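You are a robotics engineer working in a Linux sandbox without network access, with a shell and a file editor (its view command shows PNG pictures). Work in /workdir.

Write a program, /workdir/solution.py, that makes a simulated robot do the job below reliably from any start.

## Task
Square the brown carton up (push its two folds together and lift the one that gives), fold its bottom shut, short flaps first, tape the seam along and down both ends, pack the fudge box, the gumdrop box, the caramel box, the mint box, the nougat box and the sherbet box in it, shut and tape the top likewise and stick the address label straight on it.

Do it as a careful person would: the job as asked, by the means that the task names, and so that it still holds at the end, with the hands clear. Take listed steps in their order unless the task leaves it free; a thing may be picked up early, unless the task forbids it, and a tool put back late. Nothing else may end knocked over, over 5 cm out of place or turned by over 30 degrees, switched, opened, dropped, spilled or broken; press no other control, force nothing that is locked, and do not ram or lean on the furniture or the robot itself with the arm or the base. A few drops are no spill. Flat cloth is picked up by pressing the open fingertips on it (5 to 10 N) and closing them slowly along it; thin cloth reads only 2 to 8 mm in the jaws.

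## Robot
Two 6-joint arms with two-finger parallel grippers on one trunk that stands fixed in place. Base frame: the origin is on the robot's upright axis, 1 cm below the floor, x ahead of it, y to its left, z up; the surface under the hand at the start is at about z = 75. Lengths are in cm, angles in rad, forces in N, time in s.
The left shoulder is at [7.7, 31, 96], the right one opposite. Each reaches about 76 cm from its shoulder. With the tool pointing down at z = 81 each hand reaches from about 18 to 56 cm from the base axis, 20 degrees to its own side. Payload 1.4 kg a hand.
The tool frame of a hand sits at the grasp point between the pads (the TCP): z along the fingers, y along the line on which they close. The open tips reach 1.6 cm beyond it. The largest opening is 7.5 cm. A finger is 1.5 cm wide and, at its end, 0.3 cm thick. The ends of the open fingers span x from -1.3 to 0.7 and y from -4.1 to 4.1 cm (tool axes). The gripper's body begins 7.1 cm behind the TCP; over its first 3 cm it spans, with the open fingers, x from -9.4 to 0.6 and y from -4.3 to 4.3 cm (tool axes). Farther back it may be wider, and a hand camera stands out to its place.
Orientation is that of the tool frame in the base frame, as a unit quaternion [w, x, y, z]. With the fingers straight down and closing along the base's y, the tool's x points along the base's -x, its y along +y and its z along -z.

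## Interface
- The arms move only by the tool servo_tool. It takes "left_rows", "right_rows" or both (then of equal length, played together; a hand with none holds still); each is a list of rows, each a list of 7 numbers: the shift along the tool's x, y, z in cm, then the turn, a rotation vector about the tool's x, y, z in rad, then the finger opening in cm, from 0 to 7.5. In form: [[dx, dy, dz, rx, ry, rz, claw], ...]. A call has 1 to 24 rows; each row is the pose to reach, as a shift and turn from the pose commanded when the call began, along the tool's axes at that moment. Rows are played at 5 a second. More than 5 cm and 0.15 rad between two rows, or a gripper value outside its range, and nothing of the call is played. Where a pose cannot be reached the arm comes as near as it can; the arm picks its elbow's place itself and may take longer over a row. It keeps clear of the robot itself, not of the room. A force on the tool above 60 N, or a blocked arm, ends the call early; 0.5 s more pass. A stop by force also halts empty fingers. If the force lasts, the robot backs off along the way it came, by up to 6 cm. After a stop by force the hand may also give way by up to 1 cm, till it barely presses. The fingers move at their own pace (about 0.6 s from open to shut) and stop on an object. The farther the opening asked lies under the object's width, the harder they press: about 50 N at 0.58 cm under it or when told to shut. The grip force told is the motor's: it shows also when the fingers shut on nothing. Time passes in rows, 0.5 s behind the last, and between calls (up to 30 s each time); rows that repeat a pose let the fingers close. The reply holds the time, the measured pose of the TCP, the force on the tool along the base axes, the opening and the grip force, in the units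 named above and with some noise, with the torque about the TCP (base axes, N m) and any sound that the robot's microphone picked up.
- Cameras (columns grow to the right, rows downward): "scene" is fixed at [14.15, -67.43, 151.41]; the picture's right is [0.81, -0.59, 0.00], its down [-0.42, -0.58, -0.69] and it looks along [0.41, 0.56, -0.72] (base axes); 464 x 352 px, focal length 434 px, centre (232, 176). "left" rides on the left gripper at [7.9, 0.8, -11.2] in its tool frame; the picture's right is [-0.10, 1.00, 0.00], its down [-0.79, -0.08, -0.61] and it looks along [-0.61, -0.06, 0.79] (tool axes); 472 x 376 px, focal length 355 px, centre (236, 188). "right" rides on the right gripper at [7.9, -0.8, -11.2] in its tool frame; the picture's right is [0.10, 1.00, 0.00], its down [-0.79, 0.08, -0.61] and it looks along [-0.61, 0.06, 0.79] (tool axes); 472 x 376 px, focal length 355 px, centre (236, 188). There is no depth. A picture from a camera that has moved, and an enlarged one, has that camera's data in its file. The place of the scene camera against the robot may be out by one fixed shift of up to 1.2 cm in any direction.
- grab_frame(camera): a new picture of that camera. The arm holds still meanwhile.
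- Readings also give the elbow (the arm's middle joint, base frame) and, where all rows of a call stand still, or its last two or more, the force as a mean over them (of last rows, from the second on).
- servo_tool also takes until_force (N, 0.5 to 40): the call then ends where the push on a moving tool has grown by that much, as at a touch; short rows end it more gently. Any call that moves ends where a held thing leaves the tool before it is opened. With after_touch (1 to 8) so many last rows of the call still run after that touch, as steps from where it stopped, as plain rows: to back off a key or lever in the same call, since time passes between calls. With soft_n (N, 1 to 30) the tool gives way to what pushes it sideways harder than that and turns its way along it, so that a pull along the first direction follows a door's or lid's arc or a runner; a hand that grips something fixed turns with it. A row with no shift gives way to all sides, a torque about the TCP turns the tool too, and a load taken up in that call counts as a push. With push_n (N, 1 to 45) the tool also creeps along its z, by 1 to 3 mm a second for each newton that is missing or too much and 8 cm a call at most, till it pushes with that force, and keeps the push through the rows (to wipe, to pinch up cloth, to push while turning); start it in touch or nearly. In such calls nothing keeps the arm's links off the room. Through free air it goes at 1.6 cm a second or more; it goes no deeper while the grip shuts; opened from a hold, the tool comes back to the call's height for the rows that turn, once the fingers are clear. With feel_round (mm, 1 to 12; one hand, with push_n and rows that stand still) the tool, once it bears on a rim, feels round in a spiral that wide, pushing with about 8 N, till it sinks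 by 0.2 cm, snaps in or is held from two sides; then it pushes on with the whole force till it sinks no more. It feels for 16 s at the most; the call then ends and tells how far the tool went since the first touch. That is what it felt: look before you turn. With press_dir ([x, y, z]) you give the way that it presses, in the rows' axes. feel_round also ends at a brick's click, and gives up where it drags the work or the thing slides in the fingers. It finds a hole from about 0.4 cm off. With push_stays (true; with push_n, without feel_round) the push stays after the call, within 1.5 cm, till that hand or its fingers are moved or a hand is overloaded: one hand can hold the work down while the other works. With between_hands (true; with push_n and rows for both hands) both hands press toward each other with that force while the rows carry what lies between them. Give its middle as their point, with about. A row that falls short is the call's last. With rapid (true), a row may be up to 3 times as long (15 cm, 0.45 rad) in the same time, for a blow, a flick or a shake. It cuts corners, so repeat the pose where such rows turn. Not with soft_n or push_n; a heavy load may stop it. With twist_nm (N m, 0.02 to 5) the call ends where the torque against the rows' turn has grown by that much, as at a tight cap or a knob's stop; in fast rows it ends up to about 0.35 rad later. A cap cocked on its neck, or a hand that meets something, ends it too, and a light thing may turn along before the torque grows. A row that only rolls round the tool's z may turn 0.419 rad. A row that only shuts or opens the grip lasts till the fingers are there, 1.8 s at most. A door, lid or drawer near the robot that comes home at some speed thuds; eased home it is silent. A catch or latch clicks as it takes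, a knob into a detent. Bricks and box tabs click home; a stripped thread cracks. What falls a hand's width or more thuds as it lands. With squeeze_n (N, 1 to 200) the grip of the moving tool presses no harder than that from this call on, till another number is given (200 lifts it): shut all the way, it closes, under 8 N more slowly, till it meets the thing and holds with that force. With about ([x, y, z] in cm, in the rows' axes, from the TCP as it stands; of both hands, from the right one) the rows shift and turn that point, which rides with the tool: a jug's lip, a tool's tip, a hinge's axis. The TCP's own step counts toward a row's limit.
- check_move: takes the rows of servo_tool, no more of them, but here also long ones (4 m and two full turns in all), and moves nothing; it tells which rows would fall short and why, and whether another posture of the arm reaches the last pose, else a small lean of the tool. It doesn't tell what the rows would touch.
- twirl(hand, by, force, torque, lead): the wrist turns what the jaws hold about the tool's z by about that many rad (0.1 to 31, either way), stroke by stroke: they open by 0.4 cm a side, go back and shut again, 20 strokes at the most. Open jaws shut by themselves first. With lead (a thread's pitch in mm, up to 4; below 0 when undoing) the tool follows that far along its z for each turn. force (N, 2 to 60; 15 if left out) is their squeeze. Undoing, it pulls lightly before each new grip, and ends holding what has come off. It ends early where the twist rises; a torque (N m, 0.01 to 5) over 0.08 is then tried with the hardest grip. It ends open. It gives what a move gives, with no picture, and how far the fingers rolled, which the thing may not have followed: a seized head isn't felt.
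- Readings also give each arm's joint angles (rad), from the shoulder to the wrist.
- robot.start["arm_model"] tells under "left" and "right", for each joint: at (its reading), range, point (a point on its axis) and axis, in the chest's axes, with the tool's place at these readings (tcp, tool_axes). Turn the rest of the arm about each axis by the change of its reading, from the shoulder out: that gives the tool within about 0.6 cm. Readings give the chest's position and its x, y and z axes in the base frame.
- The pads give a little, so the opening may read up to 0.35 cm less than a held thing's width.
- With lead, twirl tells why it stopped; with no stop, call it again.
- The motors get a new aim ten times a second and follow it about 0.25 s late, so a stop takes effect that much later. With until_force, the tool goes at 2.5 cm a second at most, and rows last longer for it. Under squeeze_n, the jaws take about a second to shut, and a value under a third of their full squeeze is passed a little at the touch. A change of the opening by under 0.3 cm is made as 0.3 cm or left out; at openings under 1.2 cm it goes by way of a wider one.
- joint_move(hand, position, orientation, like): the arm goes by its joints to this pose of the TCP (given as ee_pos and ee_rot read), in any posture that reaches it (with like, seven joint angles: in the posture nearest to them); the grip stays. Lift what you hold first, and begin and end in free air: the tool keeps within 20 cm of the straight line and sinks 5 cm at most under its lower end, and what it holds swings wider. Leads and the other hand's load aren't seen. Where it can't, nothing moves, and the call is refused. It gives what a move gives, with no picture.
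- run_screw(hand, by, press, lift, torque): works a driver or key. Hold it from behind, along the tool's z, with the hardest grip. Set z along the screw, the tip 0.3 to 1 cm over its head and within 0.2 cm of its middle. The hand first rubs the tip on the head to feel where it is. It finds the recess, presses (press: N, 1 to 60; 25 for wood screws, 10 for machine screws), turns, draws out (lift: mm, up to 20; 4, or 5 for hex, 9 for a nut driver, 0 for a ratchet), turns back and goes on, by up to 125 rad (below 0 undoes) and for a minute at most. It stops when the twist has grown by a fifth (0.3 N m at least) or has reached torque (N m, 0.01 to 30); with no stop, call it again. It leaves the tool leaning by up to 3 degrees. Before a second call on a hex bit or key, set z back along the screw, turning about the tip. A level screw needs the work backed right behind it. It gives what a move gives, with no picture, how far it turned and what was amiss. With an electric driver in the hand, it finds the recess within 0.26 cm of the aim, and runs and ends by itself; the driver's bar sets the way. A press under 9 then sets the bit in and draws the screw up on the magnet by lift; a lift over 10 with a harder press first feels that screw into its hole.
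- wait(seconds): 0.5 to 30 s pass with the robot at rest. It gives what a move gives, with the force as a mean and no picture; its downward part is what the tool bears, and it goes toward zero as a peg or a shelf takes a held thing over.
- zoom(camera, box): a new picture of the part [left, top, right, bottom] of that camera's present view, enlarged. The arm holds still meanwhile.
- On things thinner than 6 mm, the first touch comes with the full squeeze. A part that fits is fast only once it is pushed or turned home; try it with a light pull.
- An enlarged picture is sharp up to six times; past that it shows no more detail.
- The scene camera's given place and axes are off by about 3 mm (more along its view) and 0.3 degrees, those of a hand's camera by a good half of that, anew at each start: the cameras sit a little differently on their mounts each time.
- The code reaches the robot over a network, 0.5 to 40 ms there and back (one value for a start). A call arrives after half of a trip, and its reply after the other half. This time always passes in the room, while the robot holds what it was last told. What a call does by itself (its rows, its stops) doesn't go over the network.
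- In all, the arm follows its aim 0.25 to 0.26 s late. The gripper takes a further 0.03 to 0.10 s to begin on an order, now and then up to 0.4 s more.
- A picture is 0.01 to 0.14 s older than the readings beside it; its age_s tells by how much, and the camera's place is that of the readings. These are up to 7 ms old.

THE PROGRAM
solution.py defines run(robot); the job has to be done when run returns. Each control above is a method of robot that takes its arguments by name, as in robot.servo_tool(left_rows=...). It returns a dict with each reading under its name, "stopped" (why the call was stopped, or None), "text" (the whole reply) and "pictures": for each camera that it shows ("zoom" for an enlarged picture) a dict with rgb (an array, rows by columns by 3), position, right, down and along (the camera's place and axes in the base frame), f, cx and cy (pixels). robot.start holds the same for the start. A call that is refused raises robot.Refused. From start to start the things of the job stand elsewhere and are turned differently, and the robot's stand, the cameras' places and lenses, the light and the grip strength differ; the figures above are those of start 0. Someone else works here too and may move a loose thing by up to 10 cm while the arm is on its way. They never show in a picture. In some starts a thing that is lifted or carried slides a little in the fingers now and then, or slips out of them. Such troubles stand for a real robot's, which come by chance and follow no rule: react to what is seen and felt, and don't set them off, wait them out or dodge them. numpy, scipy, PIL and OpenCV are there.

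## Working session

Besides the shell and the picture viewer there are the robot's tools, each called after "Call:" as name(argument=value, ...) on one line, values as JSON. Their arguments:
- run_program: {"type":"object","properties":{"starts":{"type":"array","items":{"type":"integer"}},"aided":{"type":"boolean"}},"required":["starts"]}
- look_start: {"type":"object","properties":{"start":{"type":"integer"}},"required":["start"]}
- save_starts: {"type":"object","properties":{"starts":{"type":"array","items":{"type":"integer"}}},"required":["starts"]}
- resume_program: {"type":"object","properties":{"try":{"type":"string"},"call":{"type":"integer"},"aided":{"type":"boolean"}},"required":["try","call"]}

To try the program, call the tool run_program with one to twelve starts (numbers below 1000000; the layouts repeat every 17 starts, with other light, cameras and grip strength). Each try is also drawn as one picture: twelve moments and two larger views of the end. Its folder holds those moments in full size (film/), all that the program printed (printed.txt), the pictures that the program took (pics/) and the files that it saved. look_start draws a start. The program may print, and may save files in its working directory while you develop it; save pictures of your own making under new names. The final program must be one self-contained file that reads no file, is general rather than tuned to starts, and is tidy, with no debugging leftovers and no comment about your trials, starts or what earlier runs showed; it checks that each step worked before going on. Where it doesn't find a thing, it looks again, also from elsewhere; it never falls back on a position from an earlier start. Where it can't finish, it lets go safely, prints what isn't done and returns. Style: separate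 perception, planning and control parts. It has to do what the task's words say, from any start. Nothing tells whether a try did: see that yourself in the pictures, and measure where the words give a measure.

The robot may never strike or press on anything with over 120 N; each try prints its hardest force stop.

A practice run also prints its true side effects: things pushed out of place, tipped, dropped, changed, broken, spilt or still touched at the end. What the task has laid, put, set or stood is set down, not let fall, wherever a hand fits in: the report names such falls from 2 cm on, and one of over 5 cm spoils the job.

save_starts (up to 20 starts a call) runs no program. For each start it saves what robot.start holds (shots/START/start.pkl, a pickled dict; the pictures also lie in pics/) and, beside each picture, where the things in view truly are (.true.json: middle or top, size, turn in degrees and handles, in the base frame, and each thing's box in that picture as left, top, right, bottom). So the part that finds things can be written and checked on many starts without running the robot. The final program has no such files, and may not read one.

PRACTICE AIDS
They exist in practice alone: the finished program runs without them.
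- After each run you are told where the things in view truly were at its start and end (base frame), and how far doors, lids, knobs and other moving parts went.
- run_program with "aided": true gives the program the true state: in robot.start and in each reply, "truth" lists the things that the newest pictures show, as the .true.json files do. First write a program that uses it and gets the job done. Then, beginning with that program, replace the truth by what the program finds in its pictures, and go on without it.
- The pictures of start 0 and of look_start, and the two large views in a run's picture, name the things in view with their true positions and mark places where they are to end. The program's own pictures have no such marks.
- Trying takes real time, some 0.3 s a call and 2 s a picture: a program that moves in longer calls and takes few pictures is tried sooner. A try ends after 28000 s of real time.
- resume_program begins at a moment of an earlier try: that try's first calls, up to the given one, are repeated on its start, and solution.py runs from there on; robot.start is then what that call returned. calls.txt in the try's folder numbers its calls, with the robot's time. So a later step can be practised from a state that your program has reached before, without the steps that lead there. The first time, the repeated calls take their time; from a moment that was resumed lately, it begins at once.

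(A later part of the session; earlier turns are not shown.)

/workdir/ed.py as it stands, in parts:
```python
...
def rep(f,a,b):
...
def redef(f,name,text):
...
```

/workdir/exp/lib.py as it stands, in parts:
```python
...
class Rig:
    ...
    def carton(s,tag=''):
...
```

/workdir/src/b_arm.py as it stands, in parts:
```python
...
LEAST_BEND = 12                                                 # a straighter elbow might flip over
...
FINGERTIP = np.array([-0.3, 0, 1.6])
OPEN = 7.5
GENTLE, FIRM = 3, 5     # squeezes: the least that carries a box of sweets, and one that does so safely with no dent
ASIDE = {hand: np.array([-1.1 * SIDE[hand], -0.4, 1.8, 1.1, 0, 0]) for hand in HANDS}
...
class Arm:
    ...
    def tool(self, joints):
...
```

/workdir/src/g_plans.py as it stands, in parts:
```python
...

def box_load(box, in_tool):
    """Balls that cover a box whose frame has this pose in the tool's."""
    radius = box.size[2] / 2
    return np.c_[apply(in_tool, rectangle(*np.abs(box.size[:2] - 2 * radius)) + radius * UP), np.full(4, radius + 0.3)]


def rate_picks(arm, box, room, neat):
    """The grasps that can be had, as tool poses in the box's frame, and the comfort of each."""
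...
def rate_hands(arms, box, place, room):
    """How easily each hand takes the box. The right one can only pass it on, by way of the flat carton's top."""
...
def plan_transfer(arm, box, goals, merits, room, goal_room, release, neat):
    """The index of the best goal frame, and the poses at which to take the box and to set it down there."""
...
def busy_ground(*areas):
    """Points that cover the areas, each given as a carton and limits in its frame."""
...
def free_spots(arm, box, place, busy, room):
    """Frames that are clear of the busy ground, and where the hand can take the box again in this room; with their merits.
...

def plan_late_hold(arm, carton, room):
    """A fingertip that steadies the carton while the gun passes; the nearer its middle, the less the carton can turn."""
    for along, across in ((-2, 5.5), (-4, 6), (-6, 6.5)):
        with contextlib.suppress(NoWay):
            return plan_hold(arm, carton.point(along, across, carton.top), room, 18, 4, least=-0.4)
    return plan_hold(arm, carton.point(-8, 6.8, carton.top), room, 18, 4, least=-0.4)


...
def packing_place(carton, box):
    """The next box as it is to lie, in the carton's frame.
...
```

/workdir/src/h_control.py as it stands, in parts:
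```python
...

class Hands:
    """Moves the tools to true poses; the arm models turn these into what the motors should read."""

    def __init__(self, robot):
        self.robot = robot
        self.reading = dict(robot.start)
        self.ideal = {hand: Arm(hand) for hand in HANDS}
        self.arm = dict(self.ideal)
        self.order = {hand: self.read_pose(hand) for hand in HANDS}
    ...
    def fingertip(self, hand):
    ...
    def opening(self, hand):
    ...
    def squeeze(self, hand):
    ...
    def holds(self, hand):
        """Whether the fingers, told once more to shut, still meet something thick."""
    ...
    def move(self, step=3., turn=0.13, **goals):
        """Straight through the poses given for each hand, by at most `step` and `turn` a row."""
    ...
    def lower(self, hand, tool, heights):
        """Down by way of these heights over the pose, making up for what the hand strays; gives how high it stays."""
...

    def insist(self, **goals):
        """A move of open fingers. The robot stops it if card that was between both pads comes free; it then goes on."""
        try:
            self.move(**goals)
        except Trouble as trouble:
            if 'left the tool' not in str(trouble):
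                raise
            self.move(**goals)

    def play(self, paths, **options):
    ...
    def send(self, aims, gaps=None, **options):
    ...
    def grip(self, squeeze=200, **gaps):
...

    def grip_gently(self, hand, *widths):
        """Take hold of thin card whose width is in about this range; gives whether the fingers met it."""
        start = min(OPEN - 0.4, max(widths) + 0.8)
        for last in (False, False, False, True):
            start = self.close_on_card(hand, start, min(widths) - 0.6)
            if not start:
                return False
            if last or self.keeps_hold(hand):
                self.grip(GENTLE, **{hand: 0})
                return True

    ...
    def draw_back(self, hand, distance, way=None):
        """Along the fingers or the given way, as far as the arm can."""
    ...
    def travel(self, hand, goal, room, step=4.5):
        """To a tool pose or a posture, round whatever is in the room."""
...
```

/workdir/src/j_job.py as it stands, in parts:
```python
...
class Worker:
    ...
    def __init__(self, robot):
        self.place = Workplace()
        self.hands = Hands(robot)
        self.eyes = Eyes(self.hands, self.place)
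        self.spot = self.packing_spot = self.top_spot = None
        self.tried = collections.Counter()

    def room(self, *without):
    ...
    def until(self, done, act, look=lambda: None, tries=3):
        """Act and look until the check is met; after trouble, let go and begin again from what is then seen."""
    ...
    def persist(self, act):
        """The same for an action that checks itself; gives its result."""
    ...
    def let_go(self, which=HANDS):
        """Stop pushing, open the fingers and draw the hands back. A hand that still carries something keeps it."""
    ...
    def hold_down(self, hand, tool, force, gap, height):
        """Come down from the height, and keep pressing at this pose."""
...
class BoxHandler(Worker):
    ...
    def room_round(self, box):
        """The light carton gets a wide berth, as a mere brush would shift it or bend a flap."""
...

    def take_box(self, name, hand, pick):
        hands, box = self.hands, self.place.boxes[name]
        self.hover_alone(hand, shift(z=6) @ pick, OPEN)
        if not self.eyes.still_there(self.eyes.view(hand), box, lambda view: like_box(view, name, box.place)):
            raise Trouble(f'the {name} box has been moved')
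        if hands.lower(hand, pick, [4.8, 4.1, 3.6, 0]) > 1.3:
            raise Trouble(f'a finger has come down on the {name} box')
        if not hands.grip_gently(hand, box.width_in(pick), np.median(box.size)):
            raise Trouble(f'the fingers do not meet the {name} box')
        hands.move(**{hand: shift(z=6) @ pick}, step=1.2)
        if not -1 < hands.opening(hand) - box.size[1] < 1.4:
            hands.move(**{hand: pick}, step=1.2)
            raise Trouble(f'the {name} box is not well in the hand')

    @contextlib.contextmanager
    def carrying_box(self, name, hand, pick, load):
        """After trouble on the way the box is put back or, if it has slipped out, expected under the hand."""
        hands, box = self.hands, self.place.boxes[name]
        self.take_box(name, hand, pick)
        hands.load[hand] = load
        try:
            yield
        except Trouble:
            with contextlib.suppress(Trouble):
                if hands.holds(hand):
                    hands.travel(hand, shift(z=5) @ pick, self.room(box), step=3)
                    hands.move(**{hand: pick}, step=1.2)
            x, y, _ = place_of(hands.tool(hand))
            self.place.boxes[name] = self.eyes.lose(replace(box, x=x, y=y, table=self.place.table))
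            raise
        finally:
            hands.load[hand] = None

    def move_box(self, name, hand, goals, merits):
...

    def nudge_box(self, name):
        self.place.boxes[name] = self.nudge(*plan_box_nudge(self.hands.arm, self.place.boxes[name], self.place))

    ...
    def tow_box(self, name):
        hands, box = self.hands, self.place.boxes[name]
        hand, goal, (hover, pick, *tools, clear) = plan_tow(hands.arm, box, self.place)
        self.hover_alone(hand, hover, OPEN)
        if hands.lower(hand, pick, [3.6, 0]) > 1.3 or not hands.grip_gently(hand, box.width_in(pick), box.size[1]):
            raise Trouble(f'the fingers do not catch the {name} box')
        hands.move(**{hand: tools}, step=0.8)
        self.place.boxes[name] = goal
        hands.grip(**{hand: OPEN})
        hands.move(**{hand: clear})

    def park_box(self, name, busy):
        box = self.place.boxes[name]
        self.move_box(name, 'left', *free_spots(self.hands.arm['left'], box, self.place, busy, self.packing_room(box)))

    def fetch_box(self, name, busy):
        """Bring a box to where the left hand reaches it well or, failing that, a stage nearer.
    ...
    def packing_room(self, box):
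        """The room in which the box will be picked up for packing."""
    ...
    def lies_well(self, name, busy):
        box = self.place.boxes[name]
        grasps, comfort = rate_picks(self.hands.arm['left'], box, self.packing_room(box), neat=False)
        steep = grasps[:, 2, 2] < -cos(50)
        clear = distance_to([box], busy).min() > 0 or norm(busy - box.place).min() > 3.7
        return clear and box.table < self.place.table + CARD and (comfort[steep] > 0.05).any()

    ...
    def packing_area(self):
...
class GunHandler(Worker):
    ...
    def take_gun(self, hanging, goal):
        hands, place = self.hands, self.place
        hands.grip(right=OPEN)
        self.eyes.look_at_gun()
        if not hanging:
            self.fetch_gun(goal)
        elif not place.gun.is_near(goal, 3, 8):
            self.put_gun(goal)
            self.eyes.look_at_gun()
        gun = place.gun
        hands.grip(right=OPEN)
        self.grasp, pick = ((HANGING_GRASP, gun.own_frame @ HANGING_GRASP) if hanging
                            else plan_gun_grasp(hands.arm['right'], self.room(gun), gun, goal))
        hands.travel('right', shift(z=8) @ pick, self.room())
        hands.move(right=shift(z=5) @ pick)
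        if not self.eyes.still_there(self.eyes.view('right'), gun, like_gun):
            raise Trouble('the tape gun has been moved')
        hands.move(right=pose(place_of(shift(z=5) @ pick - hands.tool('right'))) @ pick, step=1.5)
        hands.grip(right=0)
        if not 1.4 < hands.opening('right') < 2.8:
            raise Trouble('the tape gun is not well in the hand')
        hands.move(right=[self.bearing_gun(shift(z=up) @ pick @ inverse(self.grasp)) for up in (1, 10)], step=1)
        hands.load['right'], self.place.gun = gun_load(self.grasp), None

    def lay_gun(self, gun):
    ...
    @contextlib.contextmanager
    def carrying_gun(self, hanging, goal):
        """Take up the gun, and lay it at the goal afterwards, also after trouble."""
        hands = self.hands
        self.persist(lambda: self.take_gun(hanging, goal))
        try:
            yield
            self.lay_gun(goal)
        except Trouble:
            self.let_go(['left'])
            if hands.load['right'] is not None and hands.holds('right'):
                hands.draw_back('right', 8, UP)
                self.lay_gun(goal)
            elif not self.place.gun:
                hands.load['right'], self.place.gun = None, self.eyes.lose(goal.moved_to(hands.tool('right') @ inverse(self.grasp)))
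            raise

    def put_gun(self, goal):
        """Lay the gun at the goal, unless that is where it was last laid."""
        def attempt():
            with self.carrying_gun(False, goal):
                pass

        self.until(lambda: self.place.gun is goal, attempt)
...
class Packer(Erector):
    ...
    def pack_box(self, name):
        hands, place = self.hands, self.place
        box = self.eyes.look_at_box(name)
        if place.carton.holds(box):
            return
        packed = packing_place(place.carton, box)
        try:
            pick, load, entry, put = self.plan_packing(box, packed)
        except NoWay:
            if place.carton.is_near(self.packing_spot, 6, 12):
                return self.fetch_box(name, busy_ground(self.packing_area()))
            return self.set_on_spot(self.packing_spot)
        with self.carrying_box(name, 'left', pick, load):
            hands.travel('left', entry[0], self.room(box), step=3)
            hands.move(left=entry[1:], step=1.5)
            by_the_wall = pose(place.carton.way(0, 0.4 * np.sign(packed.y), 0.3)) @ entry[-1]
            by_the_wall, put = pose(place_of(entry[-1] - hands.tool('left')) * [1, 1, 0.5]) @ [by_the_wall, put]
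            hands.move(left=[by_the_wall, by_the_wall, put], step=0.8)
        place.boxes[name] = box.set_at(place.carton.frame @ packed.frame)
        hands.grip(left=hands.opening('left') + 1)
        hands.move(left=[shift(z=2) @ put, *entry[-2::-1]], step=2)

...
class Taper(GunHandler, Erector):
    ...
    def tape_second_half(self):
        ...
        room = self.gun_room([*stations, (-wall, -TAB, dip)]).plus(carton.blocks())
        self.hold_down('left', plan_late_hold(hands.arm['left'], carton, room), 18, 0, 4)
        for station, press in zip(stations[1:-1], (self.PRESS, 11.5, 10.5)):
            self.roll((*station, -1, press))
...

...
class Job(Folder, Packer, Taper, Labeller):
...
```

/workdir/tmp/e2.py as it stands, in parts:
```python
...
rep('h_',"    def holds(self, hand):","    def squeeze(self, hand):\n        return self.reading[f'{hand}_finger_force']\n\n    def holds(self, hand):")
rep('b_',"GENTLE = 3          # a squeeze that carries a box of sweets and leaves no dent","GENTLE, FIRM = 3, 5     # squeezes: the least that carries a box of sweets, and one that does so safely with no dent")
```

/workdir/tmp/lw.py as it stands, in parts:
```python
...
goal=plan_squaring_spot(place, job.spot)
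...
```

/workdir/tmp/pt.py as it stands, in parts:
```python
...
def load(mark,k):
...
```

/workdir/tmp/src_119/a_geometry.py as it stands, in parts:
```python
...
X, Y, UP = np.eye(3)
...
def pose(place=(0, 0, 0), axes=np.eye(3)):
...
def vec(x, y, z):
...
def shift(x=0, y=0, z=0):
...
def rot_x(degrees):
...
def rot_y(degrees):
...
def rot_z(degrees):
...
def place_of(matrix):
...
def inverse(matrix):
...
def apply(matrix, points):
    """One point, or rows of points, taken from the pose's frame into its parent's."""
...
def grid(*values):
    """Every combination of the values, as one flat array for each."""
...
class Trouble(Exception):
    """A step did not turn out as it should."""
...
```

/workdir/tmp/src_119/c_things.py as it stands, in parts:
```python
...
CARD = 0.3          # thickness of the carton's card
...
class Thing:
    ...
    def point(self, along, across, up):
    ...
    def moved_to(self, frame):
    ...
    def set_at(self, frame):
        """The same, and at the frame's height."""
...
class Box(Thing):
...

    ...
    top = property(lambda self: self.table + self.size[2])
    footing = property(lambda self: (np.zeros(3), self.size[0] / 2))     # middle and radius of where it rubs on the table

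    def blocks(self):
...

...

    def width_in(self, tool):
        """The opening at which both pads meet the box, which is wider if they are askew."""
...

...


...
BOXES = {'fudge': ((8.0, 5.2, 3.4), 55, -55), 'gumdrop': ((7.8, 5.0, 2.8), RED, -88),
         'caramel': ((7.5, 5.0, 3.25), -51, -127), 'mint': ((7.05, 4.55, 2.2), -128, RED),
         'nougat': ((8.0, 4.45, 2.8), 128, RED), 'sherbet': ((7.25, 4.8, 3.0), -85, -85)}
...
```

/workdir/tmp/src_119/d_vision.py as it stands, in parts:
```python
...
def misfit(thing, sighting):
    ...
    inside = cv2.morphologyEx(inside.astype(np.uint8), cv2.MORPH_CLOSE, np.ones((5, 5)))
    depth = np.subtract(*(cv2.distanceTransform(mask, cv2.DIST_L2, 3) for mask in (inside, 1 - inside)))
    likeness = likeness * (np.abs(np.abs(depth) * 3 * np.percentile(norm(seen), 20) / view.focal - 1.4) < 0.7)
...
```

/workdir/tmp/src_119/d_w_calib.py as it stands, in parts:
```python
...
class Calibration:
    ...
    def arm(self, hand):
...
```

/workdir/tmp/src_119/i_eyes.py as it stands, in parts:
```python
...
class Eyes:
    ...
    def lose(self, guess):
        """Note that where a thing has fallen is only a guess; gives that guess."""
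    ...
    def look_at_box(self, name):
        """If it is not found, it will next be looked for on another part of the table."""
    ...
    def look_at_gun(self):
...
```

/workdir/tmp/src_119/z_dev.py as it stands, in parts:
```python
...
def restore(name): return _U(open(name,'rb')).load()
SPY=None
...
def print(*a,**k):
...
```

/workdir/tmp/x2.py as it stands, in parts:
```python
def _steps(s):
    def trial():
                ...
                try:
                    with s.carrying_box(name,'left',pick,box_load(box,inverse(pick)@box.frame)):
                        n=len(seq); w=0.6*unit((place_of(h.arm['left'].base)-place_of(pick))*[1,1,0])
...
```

```bash
cd /workdir && export PYTHONPATH=$PYTHONPATH:.:tmp OMP_NUM_THREADS=1 OPENBLAS_NUM_THREADS=1
cat > tmp/e3.py <<'E'
from ed import *
rep('b_',"GENTLE, FIRM = 3, 5     # squeezes: the least that carries a box of sweets, and one that does so safely with no dent","GENTLE = 3          # a squeeze that carries a box of sweets and leaves no dent")
redef('h_','grip_gently','''
    def grip_gently(self, hand, widths, enough=GENTLE + 0.3):
        """Take hold of thin card whose width is in about this range; gives whether the fingers met it."""
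        start = min(OPEN - 0.4, max(widths) + 0.8)
        for last in (False, False, False, True):
            start = self.close_on_card(hand, start, min(widths) - 0.6, enough)
            if not start:
                return False
            if last or self.keeps_hold(hand, enough - 0.7):
                self.grip(max(GENTLE, self.squeeze(hand) - 3), **{hand: 0})
                return True
''')
redef('h_','close_on_card','''
    def close_on_card(self, hand, start, least, enough):
        """The jaws close by steps of 0.3 cm, and a whole step into the card would crush it.

        So single steps are taken from ever narrower openings, till one squeezes enough. Gives where that step began.
        """
        while start > least:
            self.gap[hand] = start
            with heedless_of_slips():
                self.send({hand: [self.sent[hand]] * 2}, gaps=[start + 0.4, start])
            before = self.opening(hand)
            start = min(start, before + 0.02)
            with heedless_of_slips():
                self.grip(**{hand: before - 0.21})
            if self.squeeze(hand) > enough:
                return start
            stepped = before - self.opening(hand) > 0.06
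            start -= np.clip(stepped * (enough + 0.7 - self.squeeze(hand)) / 38, 0.03, 0.1)
        return None
''')
redef('h_','keeps_hold','''
    def keeps_hold(self, hand, enough):
        """Lift a little. A thing that was gripped askew settles between the pads, and is then put down again."""
        order = self.order[hand]
        with heedless_of_slips():
            self.play({hand: list(shift(z=[0.6, 1.2, 1.8, 1.8]) @ order)})
            if self.squeeze(hand) > enough:
                return True
        with heedless_of_slips():
            self.play({hand: [order] * 2})
        return False
''')
redef('h_','insist','''
    def insist(self, **goals):
        """A move of open fingers that goes on when card comes free of them."""
        with heedless_of_slips():
            return self.move(**goals)
        self.move(**goals)
''')
rep('h_','class Hands:','''@contextlib.contextmanager
def heedless_of_slips():
    """The robot stops a move when a thing that was between both pads comes free. Here that is no trouble."""
    try:
        yield
    except Trouble as trouble:
        if 'left the tool' not in str(trouble):
            raise


class Hands:''')
rep('j_',"hands.grip_gently(hand, box.width_in(pick), np.median(box.size)):","hands.grip_gently(hand, (box.width_in(pick), np.median(box.size)), GENTLE + np.clip(self.slips[name] - 1, 0.3, 2)):")
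rep('j_',"hands.grip_gently(hand, box.width_in(pick), box.size[1]):","hands.grip_gently(hand, (box.width_in(pick), box.size[1]), trials=0):")
rep('h_',"widths, enough=GENTLE + 0.3):","widths, enough=GENTLE + 0.3, trials=3):")
rep('h_',"for last in (False, False, False, True):","for trial in range(trials + 1):")
rep('h_',"if last or self.keeps_hold","if trial == trials or self.keeps_hold")
rep('j_',"        self.tried = collections.Counter()\n","        self.tried, self.slips = collections.Counter(), collections.Counter()\n")
rep('j_',"    def take_box(self, name, hand, pick):\n",'    def take_box(self, name, hand, pick):\n        """A box that keeps slipping out is gripped harder."""\n')
rep('j_',"""        hands.move(**{hand: shift(z=6) @ pick}, step=1.2)
        if not -1 <""","""        self.slips[name] += 1
        hands.move(**{hand: shift(z=6) @ pick}, step=1.2)
        if not -1 <""")
rep('j_',"""        try:
            yield
        except Trouble:
            with contextlib.suppress(Trouble):
                if hands.holds(hand):""","""        try:
            yield
            self.slips[name] -= 1
        except Trouble:
            with contextlib.suppress(Trouble):
                if hands.holds(hand):""")
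rep('j_',"                    hands.move(**{hand: pick}, step=1.2)\n            x, y, _","                    hands.lower(hand, pick, [3.5, 0])\n            x, y, _")
# boxes on a narrow face
rep('c_',"    footing = property(lambda self: (np.zeros(3), self.size[0] / 2))","    on_edge = property(lambda self: self.size[2] > self.size[1])\n    footing = property(lambda self: (np.zeros(3), self.size[0] / 2))")
rep('c_',"    def width_in(self, tool):",'''    def leaning(self):
        """For a box on edge: a frame from which it tips onto a broad face, in the frame that it then has."""
        length, width, height = self.size
        return rot_z(90 * (height > length)) @ shift(0, -height / 2, 0.2) @ rot_x(-50) @ shift(0, -width / 2)

    def width_in(self, tool):''')
rep('j_',"    def nudge_box(self, name):",'''    def tip_box(self, name, spots, merits):
        """A box on edge is set down leaning, and sinks flat as the fingers slide off it."""
        hands, place, box = self.hands, self.place, self.place.boxes[name]
        room, goals, release = self.room_round(box), spots @ box.leaning(), box.size[1] + 1.2
        self.tried[name, 'tip'] += 1
        index, pick, put = plan_transfer(hands.arm['left'], box, goals, merits, room, room, release, neat=False)
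        with self.carrying_box(name, 'left', pick, box_load(box, inverse(put) @ goals[index])):
            hands.travel('left', shift(z=5) @ put, self.room(box), step=3)
            hands.lower('left', put, [3.5, 0])
        place.boxes[name] = self.eyes.lose(replace(box.set_at(spots[index]), shape=tuple(sorted(box.shape, reverse=True))))
        hands.grip(left=release)
        hands.insist(left=pose([3.5 * goals[index, :3, 2], 4 * goals[index, :3, 2] + 3 * UP]) @ put)

    def nudge_box(self, name):''')
redef('j_','park_box','''
    def needs_tipping(self, name):
        return self.place.boxes[name].on_edge and self.tried[name, 'tip'] < 3

    def park_box(self, name, busy):
        box = self.place.boxes[name]
        spots = free_spots(self.hands.arm['left'], box, self.place, busy, self.packing_room(box))
        if self.needs_tipping(name):
            with contextlib.suppress(NoWay):
                return self.tip_box(name, *spots)
        self.move_box(name, 'left', *spots)
''')
rep('j_',"return clear and box.table < self.place.table + CARD and (comfort[steep] > 0.05).any()","return clear and box.table < self.place.table + CARD and not self.needs_tipping(name) and (comfort[steep] > 0.05).any()")
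rep('j_',"""            return
        packed = packing_place(place.carton, box)""","""            return
        if self.needs_tipping(name):
            return self.fetch_box(name, busy_ground(self.packing_area()))
        packed = packing_place(place.carton, box)""")
rep('j_',"""            by_the_wall, put = pose(place_of(entry[-1] - hands.tool('left')) * [1, 1, 0.5]) @ [by_the_wall, put]
            hands.move(left=[by_the_wall, by_the_wall, put], step=0.8)
""","""            trim = pose(place_of(entry[-1] - hands.tool('left')) * [1, 1, 0.5])
            hands.move(left=trim @ [by_the_wall, by_the_wall, put], step=0.8)
            if place_of(hands.tool('left') - put)[2] > 2 + self.tried[name, 'put']:
                self.tried[name, 'put'] += 1
                hands.move(left=entry[::-1], step=1.5)
                raise Trouble(f'the {name} box does not go down into its place')
""")
rep('j_',"hands.move(left=[shift(z=2) @ put, *entry[-2::-1]], step=2)","hands.move(left=[shift(z=2) @ trim @ put, *entry[-2::-1]], step=2)")
redef('g_','box_load','''
def box_load(box, in_tool):
    """Balls that cover a box whose frame has this pose in the tool's."""
    radius = box.size.min() / 2
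    middles = np.unique(vec(*grid([-1, 1], [-1, 1], [-1, 1])) * (box.size / 2 - radius), axis=0) + box.size[2] / 2 * UP
    return np.c_[apply(in_tool, middles), np.full(len(middles), radius + 0.3)]
''')
# late hold
rep('j_',"self.hold_down('left', plan_late_hold(hands.arm['left'], carton, room), 18, 0, 4)","force = 12 if carton.contents else 18\n        self.hold_down('left', plan_late_hold(hands.arm['left'], carton, room, force), force, 0, 4)")
rep('g_',"def plan_late_hold(arm, carton, room):","def plan_late_hold(arm, carton, room, force):")
rep('g_',"carton.point(along, across, carton.top), room, 18, 4","carton.point(along, across, carton.top), room, force, 4")
rep('g_',"carton.point(-8, 6.8, carton.top), room, 18, 4","carton.point(-8, 6.8, carton.top), room, force, 4")
rep('d_v',"for mask in (inside, 1 - inside)))","for mask in (inside, 1 - inside)), dtype=float)")
# gun after trouble
redef('j_','carrying_gun','''
    def carrying_gun(self, hanging, goal):
        """Take up the gun, and lay it at the goal afterwards, also after trouble."""
        self.persist(lambda: self.take_gun(hanging, goal))
        try:
            yield
            self.lay_gun(goal)
        except Trouble:
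            self.let_go(['left'])
            self.until(lambda: self.place.gun, lambda: self.rescue_gun(goal), tries=4)
            raise

    def rescue_gun(self, goal):
        """Lay the gun down or, if it has slipped out, expect it under the hand."""
        hands = self.hands
        if hands.holds('right'):
            if place_of(hands.tool('right'))[2] < self.place.table + 40:
                hands.draw_back('right', 8, UP)
            self.lay_gun(goal)
        else:
            hands.load['right'], self.place.gun = None, self.eyes.lose(goal.moved_to(hands.tool('right') @ inverse(self.grasp)))
''')
rep('j_',"""        hands, place = self.hands, self.place
        hands.grip(right=OPEN)
        self.eyes.look_at_gun()""","""        hands, place = self.hands, self.place
        if not place.gun:
            self.rescue_gun(goal)
        hands.grip(right=OPEN)
        self.eyes.look_at_gun()""")
E
python tmp/e3.py && ./build && grep -n "rectangle" src/*.py | head -3; grep -n "insist" src/*.py | cut -c1-150; grep -n "finger_force" src/[a-y]*.py | cut -c1-160; awk '/^#17/{f=1} f' runs/119_start195/log.txt | tail -5 | cut -c1-200; tail -4 runs/119_start195/log.txt | cut -c1-250
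```

```text
src/c_things.py:14:def rectangle(length, width):
src/c_things.py:60:        """Points just over the table that cover a rectangle, given by its limits in this thing's frame."""
src/c_things.py:134:            outsides.append(apply(self.frame, rectangle(self.length, self.width)))
src/h_control.py:100:    def insist(self, **goals):
src/j_job.py:174:        hands.insist(left=pose([3.5 * goals[index, :3, 2], 4 * goals[index, :3, 2] + 3 * UP]) @ put)
src/j_job.py:454:            hands.insist(right=hands.pressing('right', tool, carton.way(-3, 0, -press)), step=1)
src/j_job.py:456:        hands.insist(right=hands.pressing('right', leaning[0], carton.way(-1, 0, -12)), step=1)
src/h_control.py:60:        return self.reading[f'{hand}_finger_force']
   1292 . press_flap:8 | l tip -0.1 2.5 12.1 lag -3.4 0.2 -7.0 F -5 5 18 g0.0/39 | r tip 6.3 -3.7 10.6 lag -0.4 -0.3 -2.3 F -2 -3 5 g0.0/39
   1294 . press_flap:10 | l tip -0.1 1.2 17.8 lag 0.2 -0.2 0.4 F -3 1 -2 g0.0/38 | r tip 6.3 -3.7 10.6 lag -0.4 -0.3 -2.3 F -0 -2 7 g0.0/38
  1298 see(44.7,-5.2,-38) c89 R83 F42 L91 | T(44.6,-5.2,-39) t0 c88 ft41 rt88
FAILED fold the long top flaps 1298 Trouble('it did not work in several tries') until:2432 < shape:2722 < fold_long_flap:3112 < fold_long_top_flaps:3150 < run:3605
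   1299 end T(44.6,-5.2,-39) t0 c88 ft41 rt88
   1294 . press_flap:10 | l tip -0.1 1.2 17.8 lag 0.2 -0.2 0.4 F -3 1 -2 g0.0/38 | r tip 6.3 -3.7 10.6 lag -0.4 -0.3 -2.3 F -0 -2 7 g0.0/38
  1298 see(44.7,-5.2,-38) c89 R83 F42 L91 | T(44.6,-5.2,-39) t0 c88 ft41 rt88
FAILED fold the long top flaps 1298 Trouble('it did not work in several tries') until:2432 < shape:2722 < fold_long_flap:3112 < fold_long_top_flaps:3150 < run:3605
   1299 end T(44.6,-5.2,-39) t0 c88 ft41 rt88
```

```bash
cd /workdir && export PYTHONPATH=$PYTHONPATH:.:tmp OMP_NUM_THREADS=1 OPENBLAS_NUM_THREADS=1 && cat > tmp/x3.py <<'E'


def _steps(s):
    def upend(name):
        h=s.hands; box=s.eyes.look_at_box(name); L,W,H=box.size; busy=busy_ground((s.place.carton,(-1,1),(-1,1)))
        spots,m=free_spots(h.arm['left'],box,s.place,busy,s.room(box))
        goals=spots@shift(z=L/2+0.1)@rot_y(90)@shift(z=-H/2)
        s.move_box(name,'left',goals,m); b=s.place.boxes[name]; x,y,_=h.fingertip('left')
        s.place.boxes[name]=s.eyes.lose(replace(b,x=x,y=y,table=s.place.table,shape=(5.,5.,9.),scale=1.)); h.travel('left',ASIDE['left'],s.room())
        s.place.boxes[name]=s.eyes.lose(replace(box,x=x,y=y,table=s.place.table))
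    def trial():
        h=s.hands; send=Hands.send; seq=[]; gg=Hands.grip_gently
        def spy(self,aims,gaps=None,**o):
            try: return send(self,aims,gaps,**o)
            finally: k=next(iter(aims)); seq.append((self.gap[k],self.opening(k),self.squeeze(k)))
        def g2(self,*a,**k):
            del seq[:]
            try: return gg(self,*a,**k)
            finally:
                q=seq; i=next((i for i,x in enumerate(q) if x[2]>0.9),0); print('GRIP',SPY.n,' ok ',' '.join(f'{a:.2f}>{b:.2f}/{f:.1f}' for a,b,f in q[max(0,i-1):]))
        Hands.send=spy; Hands.grip_gently=g2
        busy=busy_ground(s.packing_area())
        names=sorted(BOXES,key=lambda n:-rate_hands(h.arm,s.place.boxes[n],s.place,s.room_round(s.place.boxes[n]))['left'])
        for k,name in enumerate(names[:4]):
            if SPY.n>400: break
            try:
                for _ in range(1+k%2): upend(name)
                print('UP',name,s.eyes.look_at_box(name).size)
                s.until(lambda:s.lies_well(name,busy),lambda:s.fetch_box(name,busy),s.eyes.check_boxes,tries=4)
                print('TIPPED',name,s.place.boxes[name].size,s.tried[name,'tip'])
            except Trouble as t: print('SKIP',name,t); s.let_go()
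    return [('look',s.survey),('trial',trial)]
Job.steps=_steps
def summary(): pass
E
cat > tmp/q5.py <<'E'
from S import *
import glob
for f in sorted(glob.glob('runs/119*/mark10.pkl'))[:6]:
    J=restore(f)[0]; p=J.place; arm=J.hands.arm['left']; out=[]
    for name in ('fudge','mint'):
        b0=p.boxes[name]; L,W,H=sorted(b0.shape,reverse=True)
        for sh in ((W,H,L),(L,H,W)):
          for dy in (0,45,90):
            box=p.boxes[name]=replace(b0,shape=sh,yaw=b0.yaw+dy); room=J.room_round(box)
            try:
                sp,m=free_spots(arm,box,p,busy_ground(J.packing_area()),J.packing_room(box))
                i,pick,put=plan_transfer(arm,box,sp@box.leaning(),m,room,room,box.size[1]+1.2,neat=False); out.append('%.1f'%(apply(put,FINGERTIP)[2]-p.table))
            except NoWay as e: out.append('NO%d'%len(sp))
        p.boxes[name]=b0
    print(f,*out)
E
python tmp/q5.py; ./build tmp/x3.py
```

```text
runs/119_start142/mark10.pkl 4.0 4.0 4.0 2.7 2.7 2.7 3.3 3.3 3.5 1.9 1.9 2.2
runs/119_start171/mark10.pkl 4.6 4.6 4.6 3.1 3.1 3.1 3.6 3.6 3.6 2.2 2.2 2.2
runs/119_start173/mark10.pkl 4.4 4.4 4.6 2.7 2.7 2.9 3.5 3.5 3.5 2.0 2.0 2.0
runs/119_start188/mark10.pkl 4.8 4.8 4.8 3.1 3.1 3.1 3.6 3.6 3.8 2.2 2.2 2.2
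runs/119_start189/mark10.pkl 4.4 4.4 4.3 2.9 2.9 2.8 3.4 3.4 3.3 2.0 2.0 2.0
runs/119_start190/mark10.pkl 4.4 4.4 4.4 2.8 2.8 2.8 3.6 3.5 3.6 2.1 2.1 2.1
```

Call:
run_program(starts=[171,104,3,12,195,194], aided=true)

```text
start 171: the program ran to its end; ended at 553 s after 405 calls; force stops 0; side effects: none; picture: runs/121_start171/film.png
truly, at the start (base frame, cm): brown carton middle [46.5, -4.1, 74.3], turned -95.0 degrees; fudge box middle [42.2, 34.6, 75.9], turned 44.0 degrees; brown carton inside top [42.1, -3.7, 83.0], turned -95.0 degrees; gumdrop box middle [64.3, 24.8, 75.6], turned 28.0 degrees; caramel box middle [53.7, 21.0, 75.8], turned -161.0 degrees; mint box middle [40.2, 19.8, 75.3], turned 95.0 degrees; nougat box middle [65.6, -2.1, 75.6], turned 171.0 degrees; sherbet box middle [74.4, 9.6, 75.7], turned -69.0 degrees; address label middle [61.4, -41.0, 81.7], turned -95.0 degrees; brown carton front bottom flap middle [37.2, -3.3, 74.3], turned to 0.0 degrees (shut 90.0, open 0.0); brown carton left bottom flap middle [37.8, 0.2, 75.0], turned to 0.0 degrees (shut 90.0, open 0.0); brown carton back bottom flap middle [35.7, -20.2, 75.3], turned to 0.0 degrees (shut 90.0, open 0.0); brown carton left wall middle [46.8, -0.6, 75.0], turned to 2.0 degrees (shut 90.0, open 0.0); brown carton back wall middle [45.0, -21.0, 75.3], turned to 178.0 degrees (shut 90.0, open 0.0); brown carton front top flap middle [55.8, -4.9, 74.3], turned to 0.0 degrees (shut 90.0, open 0.0); brown carton left top flap middle [55.8, -1.4, 75.0], turned to 0.0 degrees (shut 90.0, open 0.0)
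truly, at the end (base frame, cm): brown carton middle [46.5, -4.1, 74.3], turned -95.0 degrees; fudge box middle [44.7, 40.1, 75.9], turned -80.0 degrees; gumdrop box middle [45.7, 47.6, 75.6], turned 109.0 degrees; caramel box middle [55.1, 43.1, 75.8], turned 142.0 degrees; mint box middle [40.2, 19.8, 75.3], turned 95.0 degrees; nougat box middle [65.6, -2.1, 75.6], turned 171.0 degrees; sherbet box middle [74.4, 9.6, 75.7], turned -69.0 degrees; address label middle [61.4, -41.0, 81.7], turned -95.0 degrees; brown carton left wall middle [46.8, -0.6, 75.0], turned to 2.0 degrees (shut 90.0, open 0.0); brown carton left top flap middle [55.8, -1.4, 75.0], turned to 0.0 degrees (shut 90.0, open 0.0); brown carton front top flap middle [55.8, -4.9, 74.3], turned to 0.0 degrees (shut 90.0, open 0.0)
truly, parts that move: brown carton front bottom flap turns from 90 (shut) to 0 (open) degrees: 0 at the start, 0 to 0 on the way, 0 at the end; brown carton left bottom flap turns from 90 (shut) to 0 (open) degrees: 0 at the start, 0 to 0 on the way, 0 at the end; brown carton back bottom flap turns from 90 (shut) to 0 (open) degrees: 0 at the start, 0 to 0 on the way, 0 at the end; brown carton left wall turns from 90 (shut) to 0 (open) degrees: 2 at the start, 2 to 2 on the way, 2 at the end; brown carton back wall turns from 90 (shut) to 0 (open) degrees: 178 at the start, 178 to 178 on the way, 178 at the end; brown carton front top flap turns from 90 (shut) to 0 (open) degrees: 0 at the start, 0 to 0 on the way, 0 at the end; brown carton left top flap turns from 90 (shut) to 0 (open) degrees: 0 at the start, 0 to 0 on the way, 0 at the end; brown carton right bottom flap turns from 90 (shut) to 0 (open) degrees: -0 at the start, -0 to -0 on the way, -0 at the end

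start 104: the program ran to its end; ended at 564 s after 401 calls; force stops 0; side effects: none; picture: runs/121_start104/film.png
truly, at the start (base frame, cm): brown carton middle [34.9, -5.5, 74.8], turned -104.0 degrees; brown carton inside top [30.6, -4.4, 83.5], turned -104.0 degrees; gumdrop box middle [36.8, 18.5, 76.0], turned 158.0 degrees; caramel box middle [48.8, 10.9, 76.2], turned -96.0 degrees; mint box middle [46.9, 25.0, 75.7], turned -162.0 degrees; nougat box middle [25.4, 38.9, 76.0], turned -77.0 degrees; sherbet box middle [44.4, 35.3, 76.1], turned 137.0 degrees; address label middle [54.3, -30.1, 82.1], turned -94.0 degrees; brown carton left bottom flap middle [27.0, 0.1, 75.5], turned to 0.0 degrees (shut 90.0, open 0.0); brown carton front bottom flap middle [25.8, -3.2, 74.8], turned to 0.0 degrees (shut 90.0, open 0.0); brown carton left wall middle [35.8, -2.1, 75.5], turned to 2.0 degrees (shut 90.0, open 0.0); brown carton back bottom flap middle [21.7, -19.7, 75.8], turned to 0.0 degrees (shut 90.0, open 0.0); brown carton back wall middle [30.8, -21.9, 75.8], turned to 178.0 degrees (shut 90.0, open 0.0); brown carton left top flap middle [44.5, -4.3, 75.5], turned to 0.0 degrees (shut 90.0, open 0.0); brown carton front top flap middle [44.0, -7.8, 74.8], turned to 0.0 degrees (shut 90.0, open 0.0); brown carton back top flap middle [39.9, -24.2, 75.8], turned to 0.0 degrees (shut 90.0, open 0.0)
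truly, at the end (base frame, cm): 
truly, parts that move: brown carton left bottom flap turns from 90 (shut) to 0 (open) degrees: 0 at the start, 0 to 0 on the way, 0 at the end; brown carton front bottom flap turns from 90 (shut) to 0 (open) degrees: 0 at the start, 0 to 0 on the way, 0 at the end; brown carton left wall turns from 90 (shut) to 0 (open) degrees: 2 at the start, 2 to 2 on the way, 2 at the end; brown carton back bottom flap turns from 90 (shut) to 0 (open) degrees: 0 at the start, 0 to 0 on the way, 0 at the end; brown carton back wall turns from 90 (shut) to 0 (open) degrees: 178 at the start, 178 to 178 on the way, 178 at the end; brown carton left top flap turns from 90 (shut) to 0 (open) degrees: 0 at the start, 0 to 0 on the way, 0 at the end; brown carton front top flap turns from 90 (shut) to 0 (open) degrees: 0 at the start, 0 to 0 on the way, 0 at the end; brown carton back top flap turns from 90 (shut) to 0 (open) degrees: 0 at the start, 0 to 0 on the way, 0 at the end

start 3: the program ran to its end; ended at 591 s after 425 calls; force stops 0; side effects: none; picture: runs/121_start3/film.png
truly, at the start (base frame, cm): brown carton middle [49.7, 18.0, 75.0], turned -86.0 degrees; fudge box middle [40.7, 34.8, 76.5], turned 86.0 degrees; brown carton inside top [45.2, 17.6, 83.7], turned -86.0 degrees; gumdrop box middle [27.9, 14.9, 76.2], turned -171.0 degrees; caramel box middle [46.1, 46.8, 76.4], turned -153.0 degrees; mint box middle [56.2, 37.7, 75.9], turned 46.0 degrees; nougat box middle [30.0, 36.3, 76.2], turned -84.0 degrees; sherbet box middle [57.1, 48.2, 76.3], turned -173.0 degrees; address label middle [69.7, -22.1, 82.3], turned -104.0 degrees; brown carton back bottom flap middle [41.6, 0.3, 76.0],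 turned to 0.0 degrees (shut 90.0, open 0.0); brown carton right bottom flap middle [42.2, -3.1, 75.3], turned to -0.0 degrees (shut 90.0, open 0.0); brown carton front bottom flap middle [40.3, 17.3, 75.0], turned to 0.0 degrees (shut 90.0, open 0.0); brown carton left bottom flap middle [40.4, 20.8, 75.7], turned to 0.0 degrees (shut 90.0, open 0.0); brown carton back wall middle [50.9, 1.0, 76.0], turned to 178.0 degrees (shut 90.0, open 0.0); brown carton left wall middle [49.4, 21.5, 75.7], turned to 2.0 degrees (shut 90.0, open 0.0); brown carton back top flap middle [60.3, 1.7, 76.0], turned to 0.0 degrees (shut 90.0, open 0.0)
truly, at the end (base frame, cm): brown carton middle [49.7, 18.0, 75.0], turned -86.0 degrees; fudge box middle [42.4, 59.2, 76.5], turned 128.0 degrees; gumdrop box middle [46.8, 49.2, 77.2], turned -159.0 degrees; caramel box middle [35.5, 50.6, 76.4], turned -53.0 degrees; mint box middle [56.2, 37.7, 75.9], turned 46.0 degrees; nougat box middle [30.0, 36.3, 76.2], turned -84.0 degrees; sherbet box middle [57.1, 48.2, 76.3], turned -173.0 degrees; brown carton left bottom flap middle [40.4, 20.8, 75.7], turned to 0.0 degrees (shut 90.0, open 0.0); brown carton left wall middle [49.4, 21.5, 75.7], turned to 2.0 degrees (shut 90.0, open 0.0); brown carton front bottom flap middle [40.3, 17.3, 75.0], turned to 0.0 degrees (shut 90.0, open 0.0); brown carton left top flap middle [58.4, 22.1, 75.7], turned to 0.0 degrees (shut 90.0, open 0.0); brown carton front top flap middle [59.0, 18.7, 75.0], turned to 0.0 degrees (shut 90.0, open 0.0); brown carton back bottom flap middle [41.6, 0.3, 76.0], turned to 0.0 degrees (shut 90.0, open 0.0); brown carton back wall middle [50.9, 1.0, 76.0], turned to 178.0 degrees (shut 90.0, open 0.0); brown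 carton back top flap middle [60.3, 1.7, 76.0], turned to 0.0 degrees (shut 90.0, open 0.0)
truly, parts that move: brown carton back bottom flap turns from 90 (shut) to 0 (open) degrees: 0 at the start, 0 to 0 on the way, 0 at the end; brown carton right bottom flap turns from 90 (shut) to 0 (open) degrees: -0 at the start, -0 to -0 on the way, -0 at the end; brown carton front bottom flap turns from 90 (shut) to 0 (open) degrees: 0 at the start, 0 to 0 on the way, 0 at the end; brown carton left bottom flap turns from 90 (shut) to 0 (open) degrees: 0 at the start, 0 to 0 on the way, 0 at the end; brown carton back wall turns from 90 (shut) to 0 (open) degrees: 178 at the start, 178 to 178 on the way, 178 at the end; brown carton left wall turns from 90 (shut) to 0 (open) degrees: 2 at the start, 2 to 2 on the way, 2 at the end; brown carton back top flap turns from 90 (shut) to 0 (open) degrees: 0 at the start, 0 to 0 on the way, 0 at the end; brown carton left top flap turns from 90 (shut) to 0 (open) degrees: 0 at the start, 0 to 0 on the way, 0 at the end

start 12: the program ran to its end; ended at 617 s after 436 calls; force stops 0; side effects: none; picture: runs/121_start12/film.png
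truly, at the start (base frame, cm): brown carton middle [34.1, -14.7, 74.4], turned -96.0 degrees; fudge box middle [34.0, 10.4, 75.9], turned 105.0 degrees; brown carton inside top [29.7, -14.2, 83.1], turned -96.0 degrees; gumdrop box middle [49.0, 21.6, 75.6], turned -122.0 degrees; caramel box middle [59.3, -8.4, 75.8], turned -159.0 degrees; mint box middle [60.1, 9.9, 75.3], turned -52.0 degrees; nougat box middle [27.5, 20.9, 75.6], turned 156.0 degrees; sherbet box middle [51.2, 4.9, 75.7], turned 179.0 degrees; address label middle [48.0, -51.9, 81.7], turned -96.0 degrees; brown carton left wall middle [34.5, -11.2, 75.1], turned to 2.0 degrees (shut 90.0, open 0.0); brown carton back wall middle [32.2, -31.5, 75.4], turned to 178.0 degrees (shut 90.0, open 0.0); brown carton front top flap middle [43.5, -15.7, 74.4], turned to 0.0 degrees (shut 90.0, open 0.0); brown carton front bottom flap middle [24.8, -13.6, 74.4], turned to 0.0 degrees (shut 90.0, open 0.0); brown carton left top flap middle [43.5, -12.2, 75.1], turned to 0.0 degrees (shut 90.0, open 0.0); brown carton left bottom flap middle [25.6, -10.2, 75.1], turned to 0.0 degrees (shut 90.0, open 0.0); brown carton back top flap middle [41.5, -32.6, 75.4], turned to 0.0 degrees (shut 90.0, open 0.0)
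truly, at the end (base frame, cm): fudge box middle [40.4, 35.7, 75.9], turned -80.0 degrees; brown carton inside top [29.7, -14.2, 83.1], turned -96.0 degrees; gumdrop box middle [49.0, 21.6, 75.6], turned -122.0 degrees; caramel box middle [59.3, -8.4, 75.8], turned -159.0 degrees; mint box middle [60.4, 9.7, 75.3], turned -51.0 degrees; nougat box middle [27.5, 20.9, 75.6], turned 156.0 degrees; sherbet box middle [51.6, 34.9, 75.7], turned -82.0 degrees; address label middle [48.0, -51.9, 81.7], turned -96.0 degrees; brown carton left bottom flap middle [25.6, -10.2, 75.1], turned to 0.0 degrees (shut 90.0, open 0.0); brown carton left wall middle [34.5, -11.2, 75.1], turned to 2.0 degrees (shut 90.0, open 0.0); brown carton front bottom flap middle [24.8, -13.6, 74.4], turned to 0.0 degrees (shut 90.0, open 0.0); brown carton left top flap middle [43.5, -12.2, 75.1], turned to 0.0 degrees (shut 90.0, open 0.0)
truly, parts that move: brown carton left wall turns from 90 (shut) to 0 (open) degrees: 2 at the start, 2 to 2 on the way, 2 at the end; brown carton back wall turns from 90 (shut) to 0 (open) degrees: 178 at the start, 178 to 178 on the way, 178 at the end; brown carton front top flap turns from 90 (shut) to 0 (open) degrees: 0 at the start, 0 to 0 on the way, 0 at the end; brown carton front bottom flap turns from 90 (shut) to 0 (open) degrees: 0 at the start, 0 to 0 on the way, 0 at the end; brown carton left top flap turns from 90 (shut) to 0 (open) degrees: 0 at the start, 0 to 0 on the way, 0 at the end; brown carton left bottom flap turns from 90 (shut) to 0 (open) degrees: 0 at the start, 0 to 0 on the way, 0 at the end; brown carton back top flap turns from 90 (shut) to 0 (open) degrees: 0 at the start, 0 to 0 on the way, 0 at the end; brown carton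 back bottom flap turns from 90 (shut) to 0 (open) degrees: 0 at the start, 0 to 0 on the way, 0 at the end

start 195: the simulator could not run this start; take another

start 194: the program ran to its end; ended at 242 s after 151 calls; force stops 0; side effects: none; picture: runs/121_start194/film.png
truly, at the start (base frame, cm): brown carton middle [28.9, -15.3, 74.8], turned -89.0 degrees; fudge box middle [22.8, 5.4, 76.4], turned -159.0 degrees; brown carton inside top [24.5, -15.4, 83.5], turned -89.0 degrees; gumdrop box middle [23.9, 26.9, 76.1], turned 160.0 degrees; caramel box middle [33.2, 12.0, 76.3], turned 81.0 degrees; mint box middle [51.0, -12.5, 75.8], turned 180.0 degrees; nougat box middle [58.4, 13.0, 76.1], turned 2.0 degrees; sherbet box middle [39.7, 26.7, 76.2], turned 22.0 degrees; address label middle [49.4, -45.4, 82.2], turned -94.0 degrees; brown carton front top flap middle [38.3, -15.2, 74.8], turned to 0.0 degrees (shut 90.0, open 0.0); brown carton left top flap middle [37.9, -11.7, 75.5], turned to 0.0 degrees (shut 90.0, open 0.0); brown carton left wall middle [28.9, -11.8, 75.5], turned to 2.0 degrees (shut 90.0, open 0.0); brown carton back top flap middle [38.6, -32.2, 75.8], turned to 0.0 degrees (shut 90.0, open 0.0); brown carton back wall middle [29.2, -32.3, 75.8], turned to 178.0 degrees (shut 90.0, open 0.0); brown carton left bottom flap middle [19.9, -12.0, 75.5], turned to 0.0 degrees (shut 90.0, open 0.0); brown carton back bottom flap middle [19.8, -32.5, 75.8], turned to 0.0 degrees (shut 90.0, open 0.0)
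truly, at the end (base frame, cm): fudge box middle [22.8, 5.4, 76.4], turned -159.0 degrees; brown carton inside top [24.5, -15.4, 83.5], turned -89.0 degrees; gumdrop box middle [23.9, 26.9, 76.1], turned 160.0 degrees; caramel box middle [33.2, 12.0, 76.3], turned 82.0 degrees; mint box middle [51.0, -12.5, 75.8], turned 180.0 degrees; nougat box middle [58.4, 13.0, 76.1], turned 2.0 degrees; sherbet box middle [39.8, 18.2, 76.2], turned 34.0 degrees; address label middle [49.4, -45.4, 82.2], turned -94.0 degrees; brown carton left wall middle [28.9, -11.8, 75.5], turned to 2.0 degrees (shut 90.0, open 0.0); brown carton left top flap middle [37.9, -11.7, 75.5], turned to 0.0 degrees (shut 90.0, open 0.0); brown carton left bottom flap middle [19.9, -12.0, 75.5], turned to 0.0 degrees (shut 90.0, open 0.0)
truly, parts that move: brown carton front top flap turns from 90 (shut) to 0 (open) degrees: 0 at the start, 0 to 0 on the way, 0 at the end; brown carton left top flap turns from 90 (shut) to 0 (open) degrees: 0 at the start, 0 to 0 on the way, 0 at the end; brown carton left wall turns from 90 (shut) to 0 (open) degrees: 2 at the start, 2 to 2 on the way, 2 at the end; brown carton back top flap turns from 90 (shut) to 0 (open) degrees: 0 at the start, 0 to 0 on the way, 0 at the end; brown carton back wall turns from 90 (shut) to 0 (open) degrees: 178 at the start, 178 to 178 on the way, 178 at the end; brown carton left bottom flap turns from 90 (shut) to 0 (open) degrees: 0 at the start, 0 to 0 on the way, 0 at the end; brown carton back bottom flap turns from 90 (shut) to 0 (open) degrees: 0 at the start, 0 to 0 on the way, 0 at the end; brown carton front bottom flap turns from 90 (shut) to 0 (open) degrees: 0 at the start, 0 to 0 on the way, 0 at the end
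```

```bash
cd /workdir && for r in runs/121_*; do echo $r; grep -E "^(UP|TIPPED|SKIP|Trying)|heard" $r/log.txt | cut -c1-110 | tr '\n' ';'; echo; done; python tmp/g3.py 121 | cut -c1-250
```

```text
runs/121_start104
UP gumdrop [4.97 2.78 7.75];TIPPED gumdrop [7.84 5.03 2.81] 1;UP caramel [7.31 3.17 4.87];TIPPED caramel [7.28 4.85 3.16] 1;
runs/121_start12
SKIP gumdrop there is no way to move the box;SKIP nougat a finger has come down on the nougat box;UP sherbet [4.87 3.04 7.35];TIPPED sherbet [7.43 4.92 3.07] 1;UP fudge [8.02 3.41 5.21];TIPPED fudge [8.03 5.22 3.41] 1;
runs/121_start171
SKIP fudge the box is not to be seen;SKIP mint there is no way to move the box;SKIP caramel something lies where the caramel box is to go;UP gumdrop [8.25 2.96 5.29];TIPPED gumdrop [8.12 5.2  2.91] 1;
runs/121_start194
SKIP sherbet the sherbet box has been moved;SKIP caramel something lies where the caramel box is to go;SKIP nougat there is no way to move the box;SKIP gumdrop there is no way to move the box;
runs/121_start3
UP caramel [4.78 3.11 7.17];TIPPED caramel [7.1  4.73 3.08] 1;SKIP gumdrop something lies where the gumdrop box is to go;UP fudge [4.99 3.26 7.68];TIPPED fudge [7.68 4.99 3.26] 1;
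22
```

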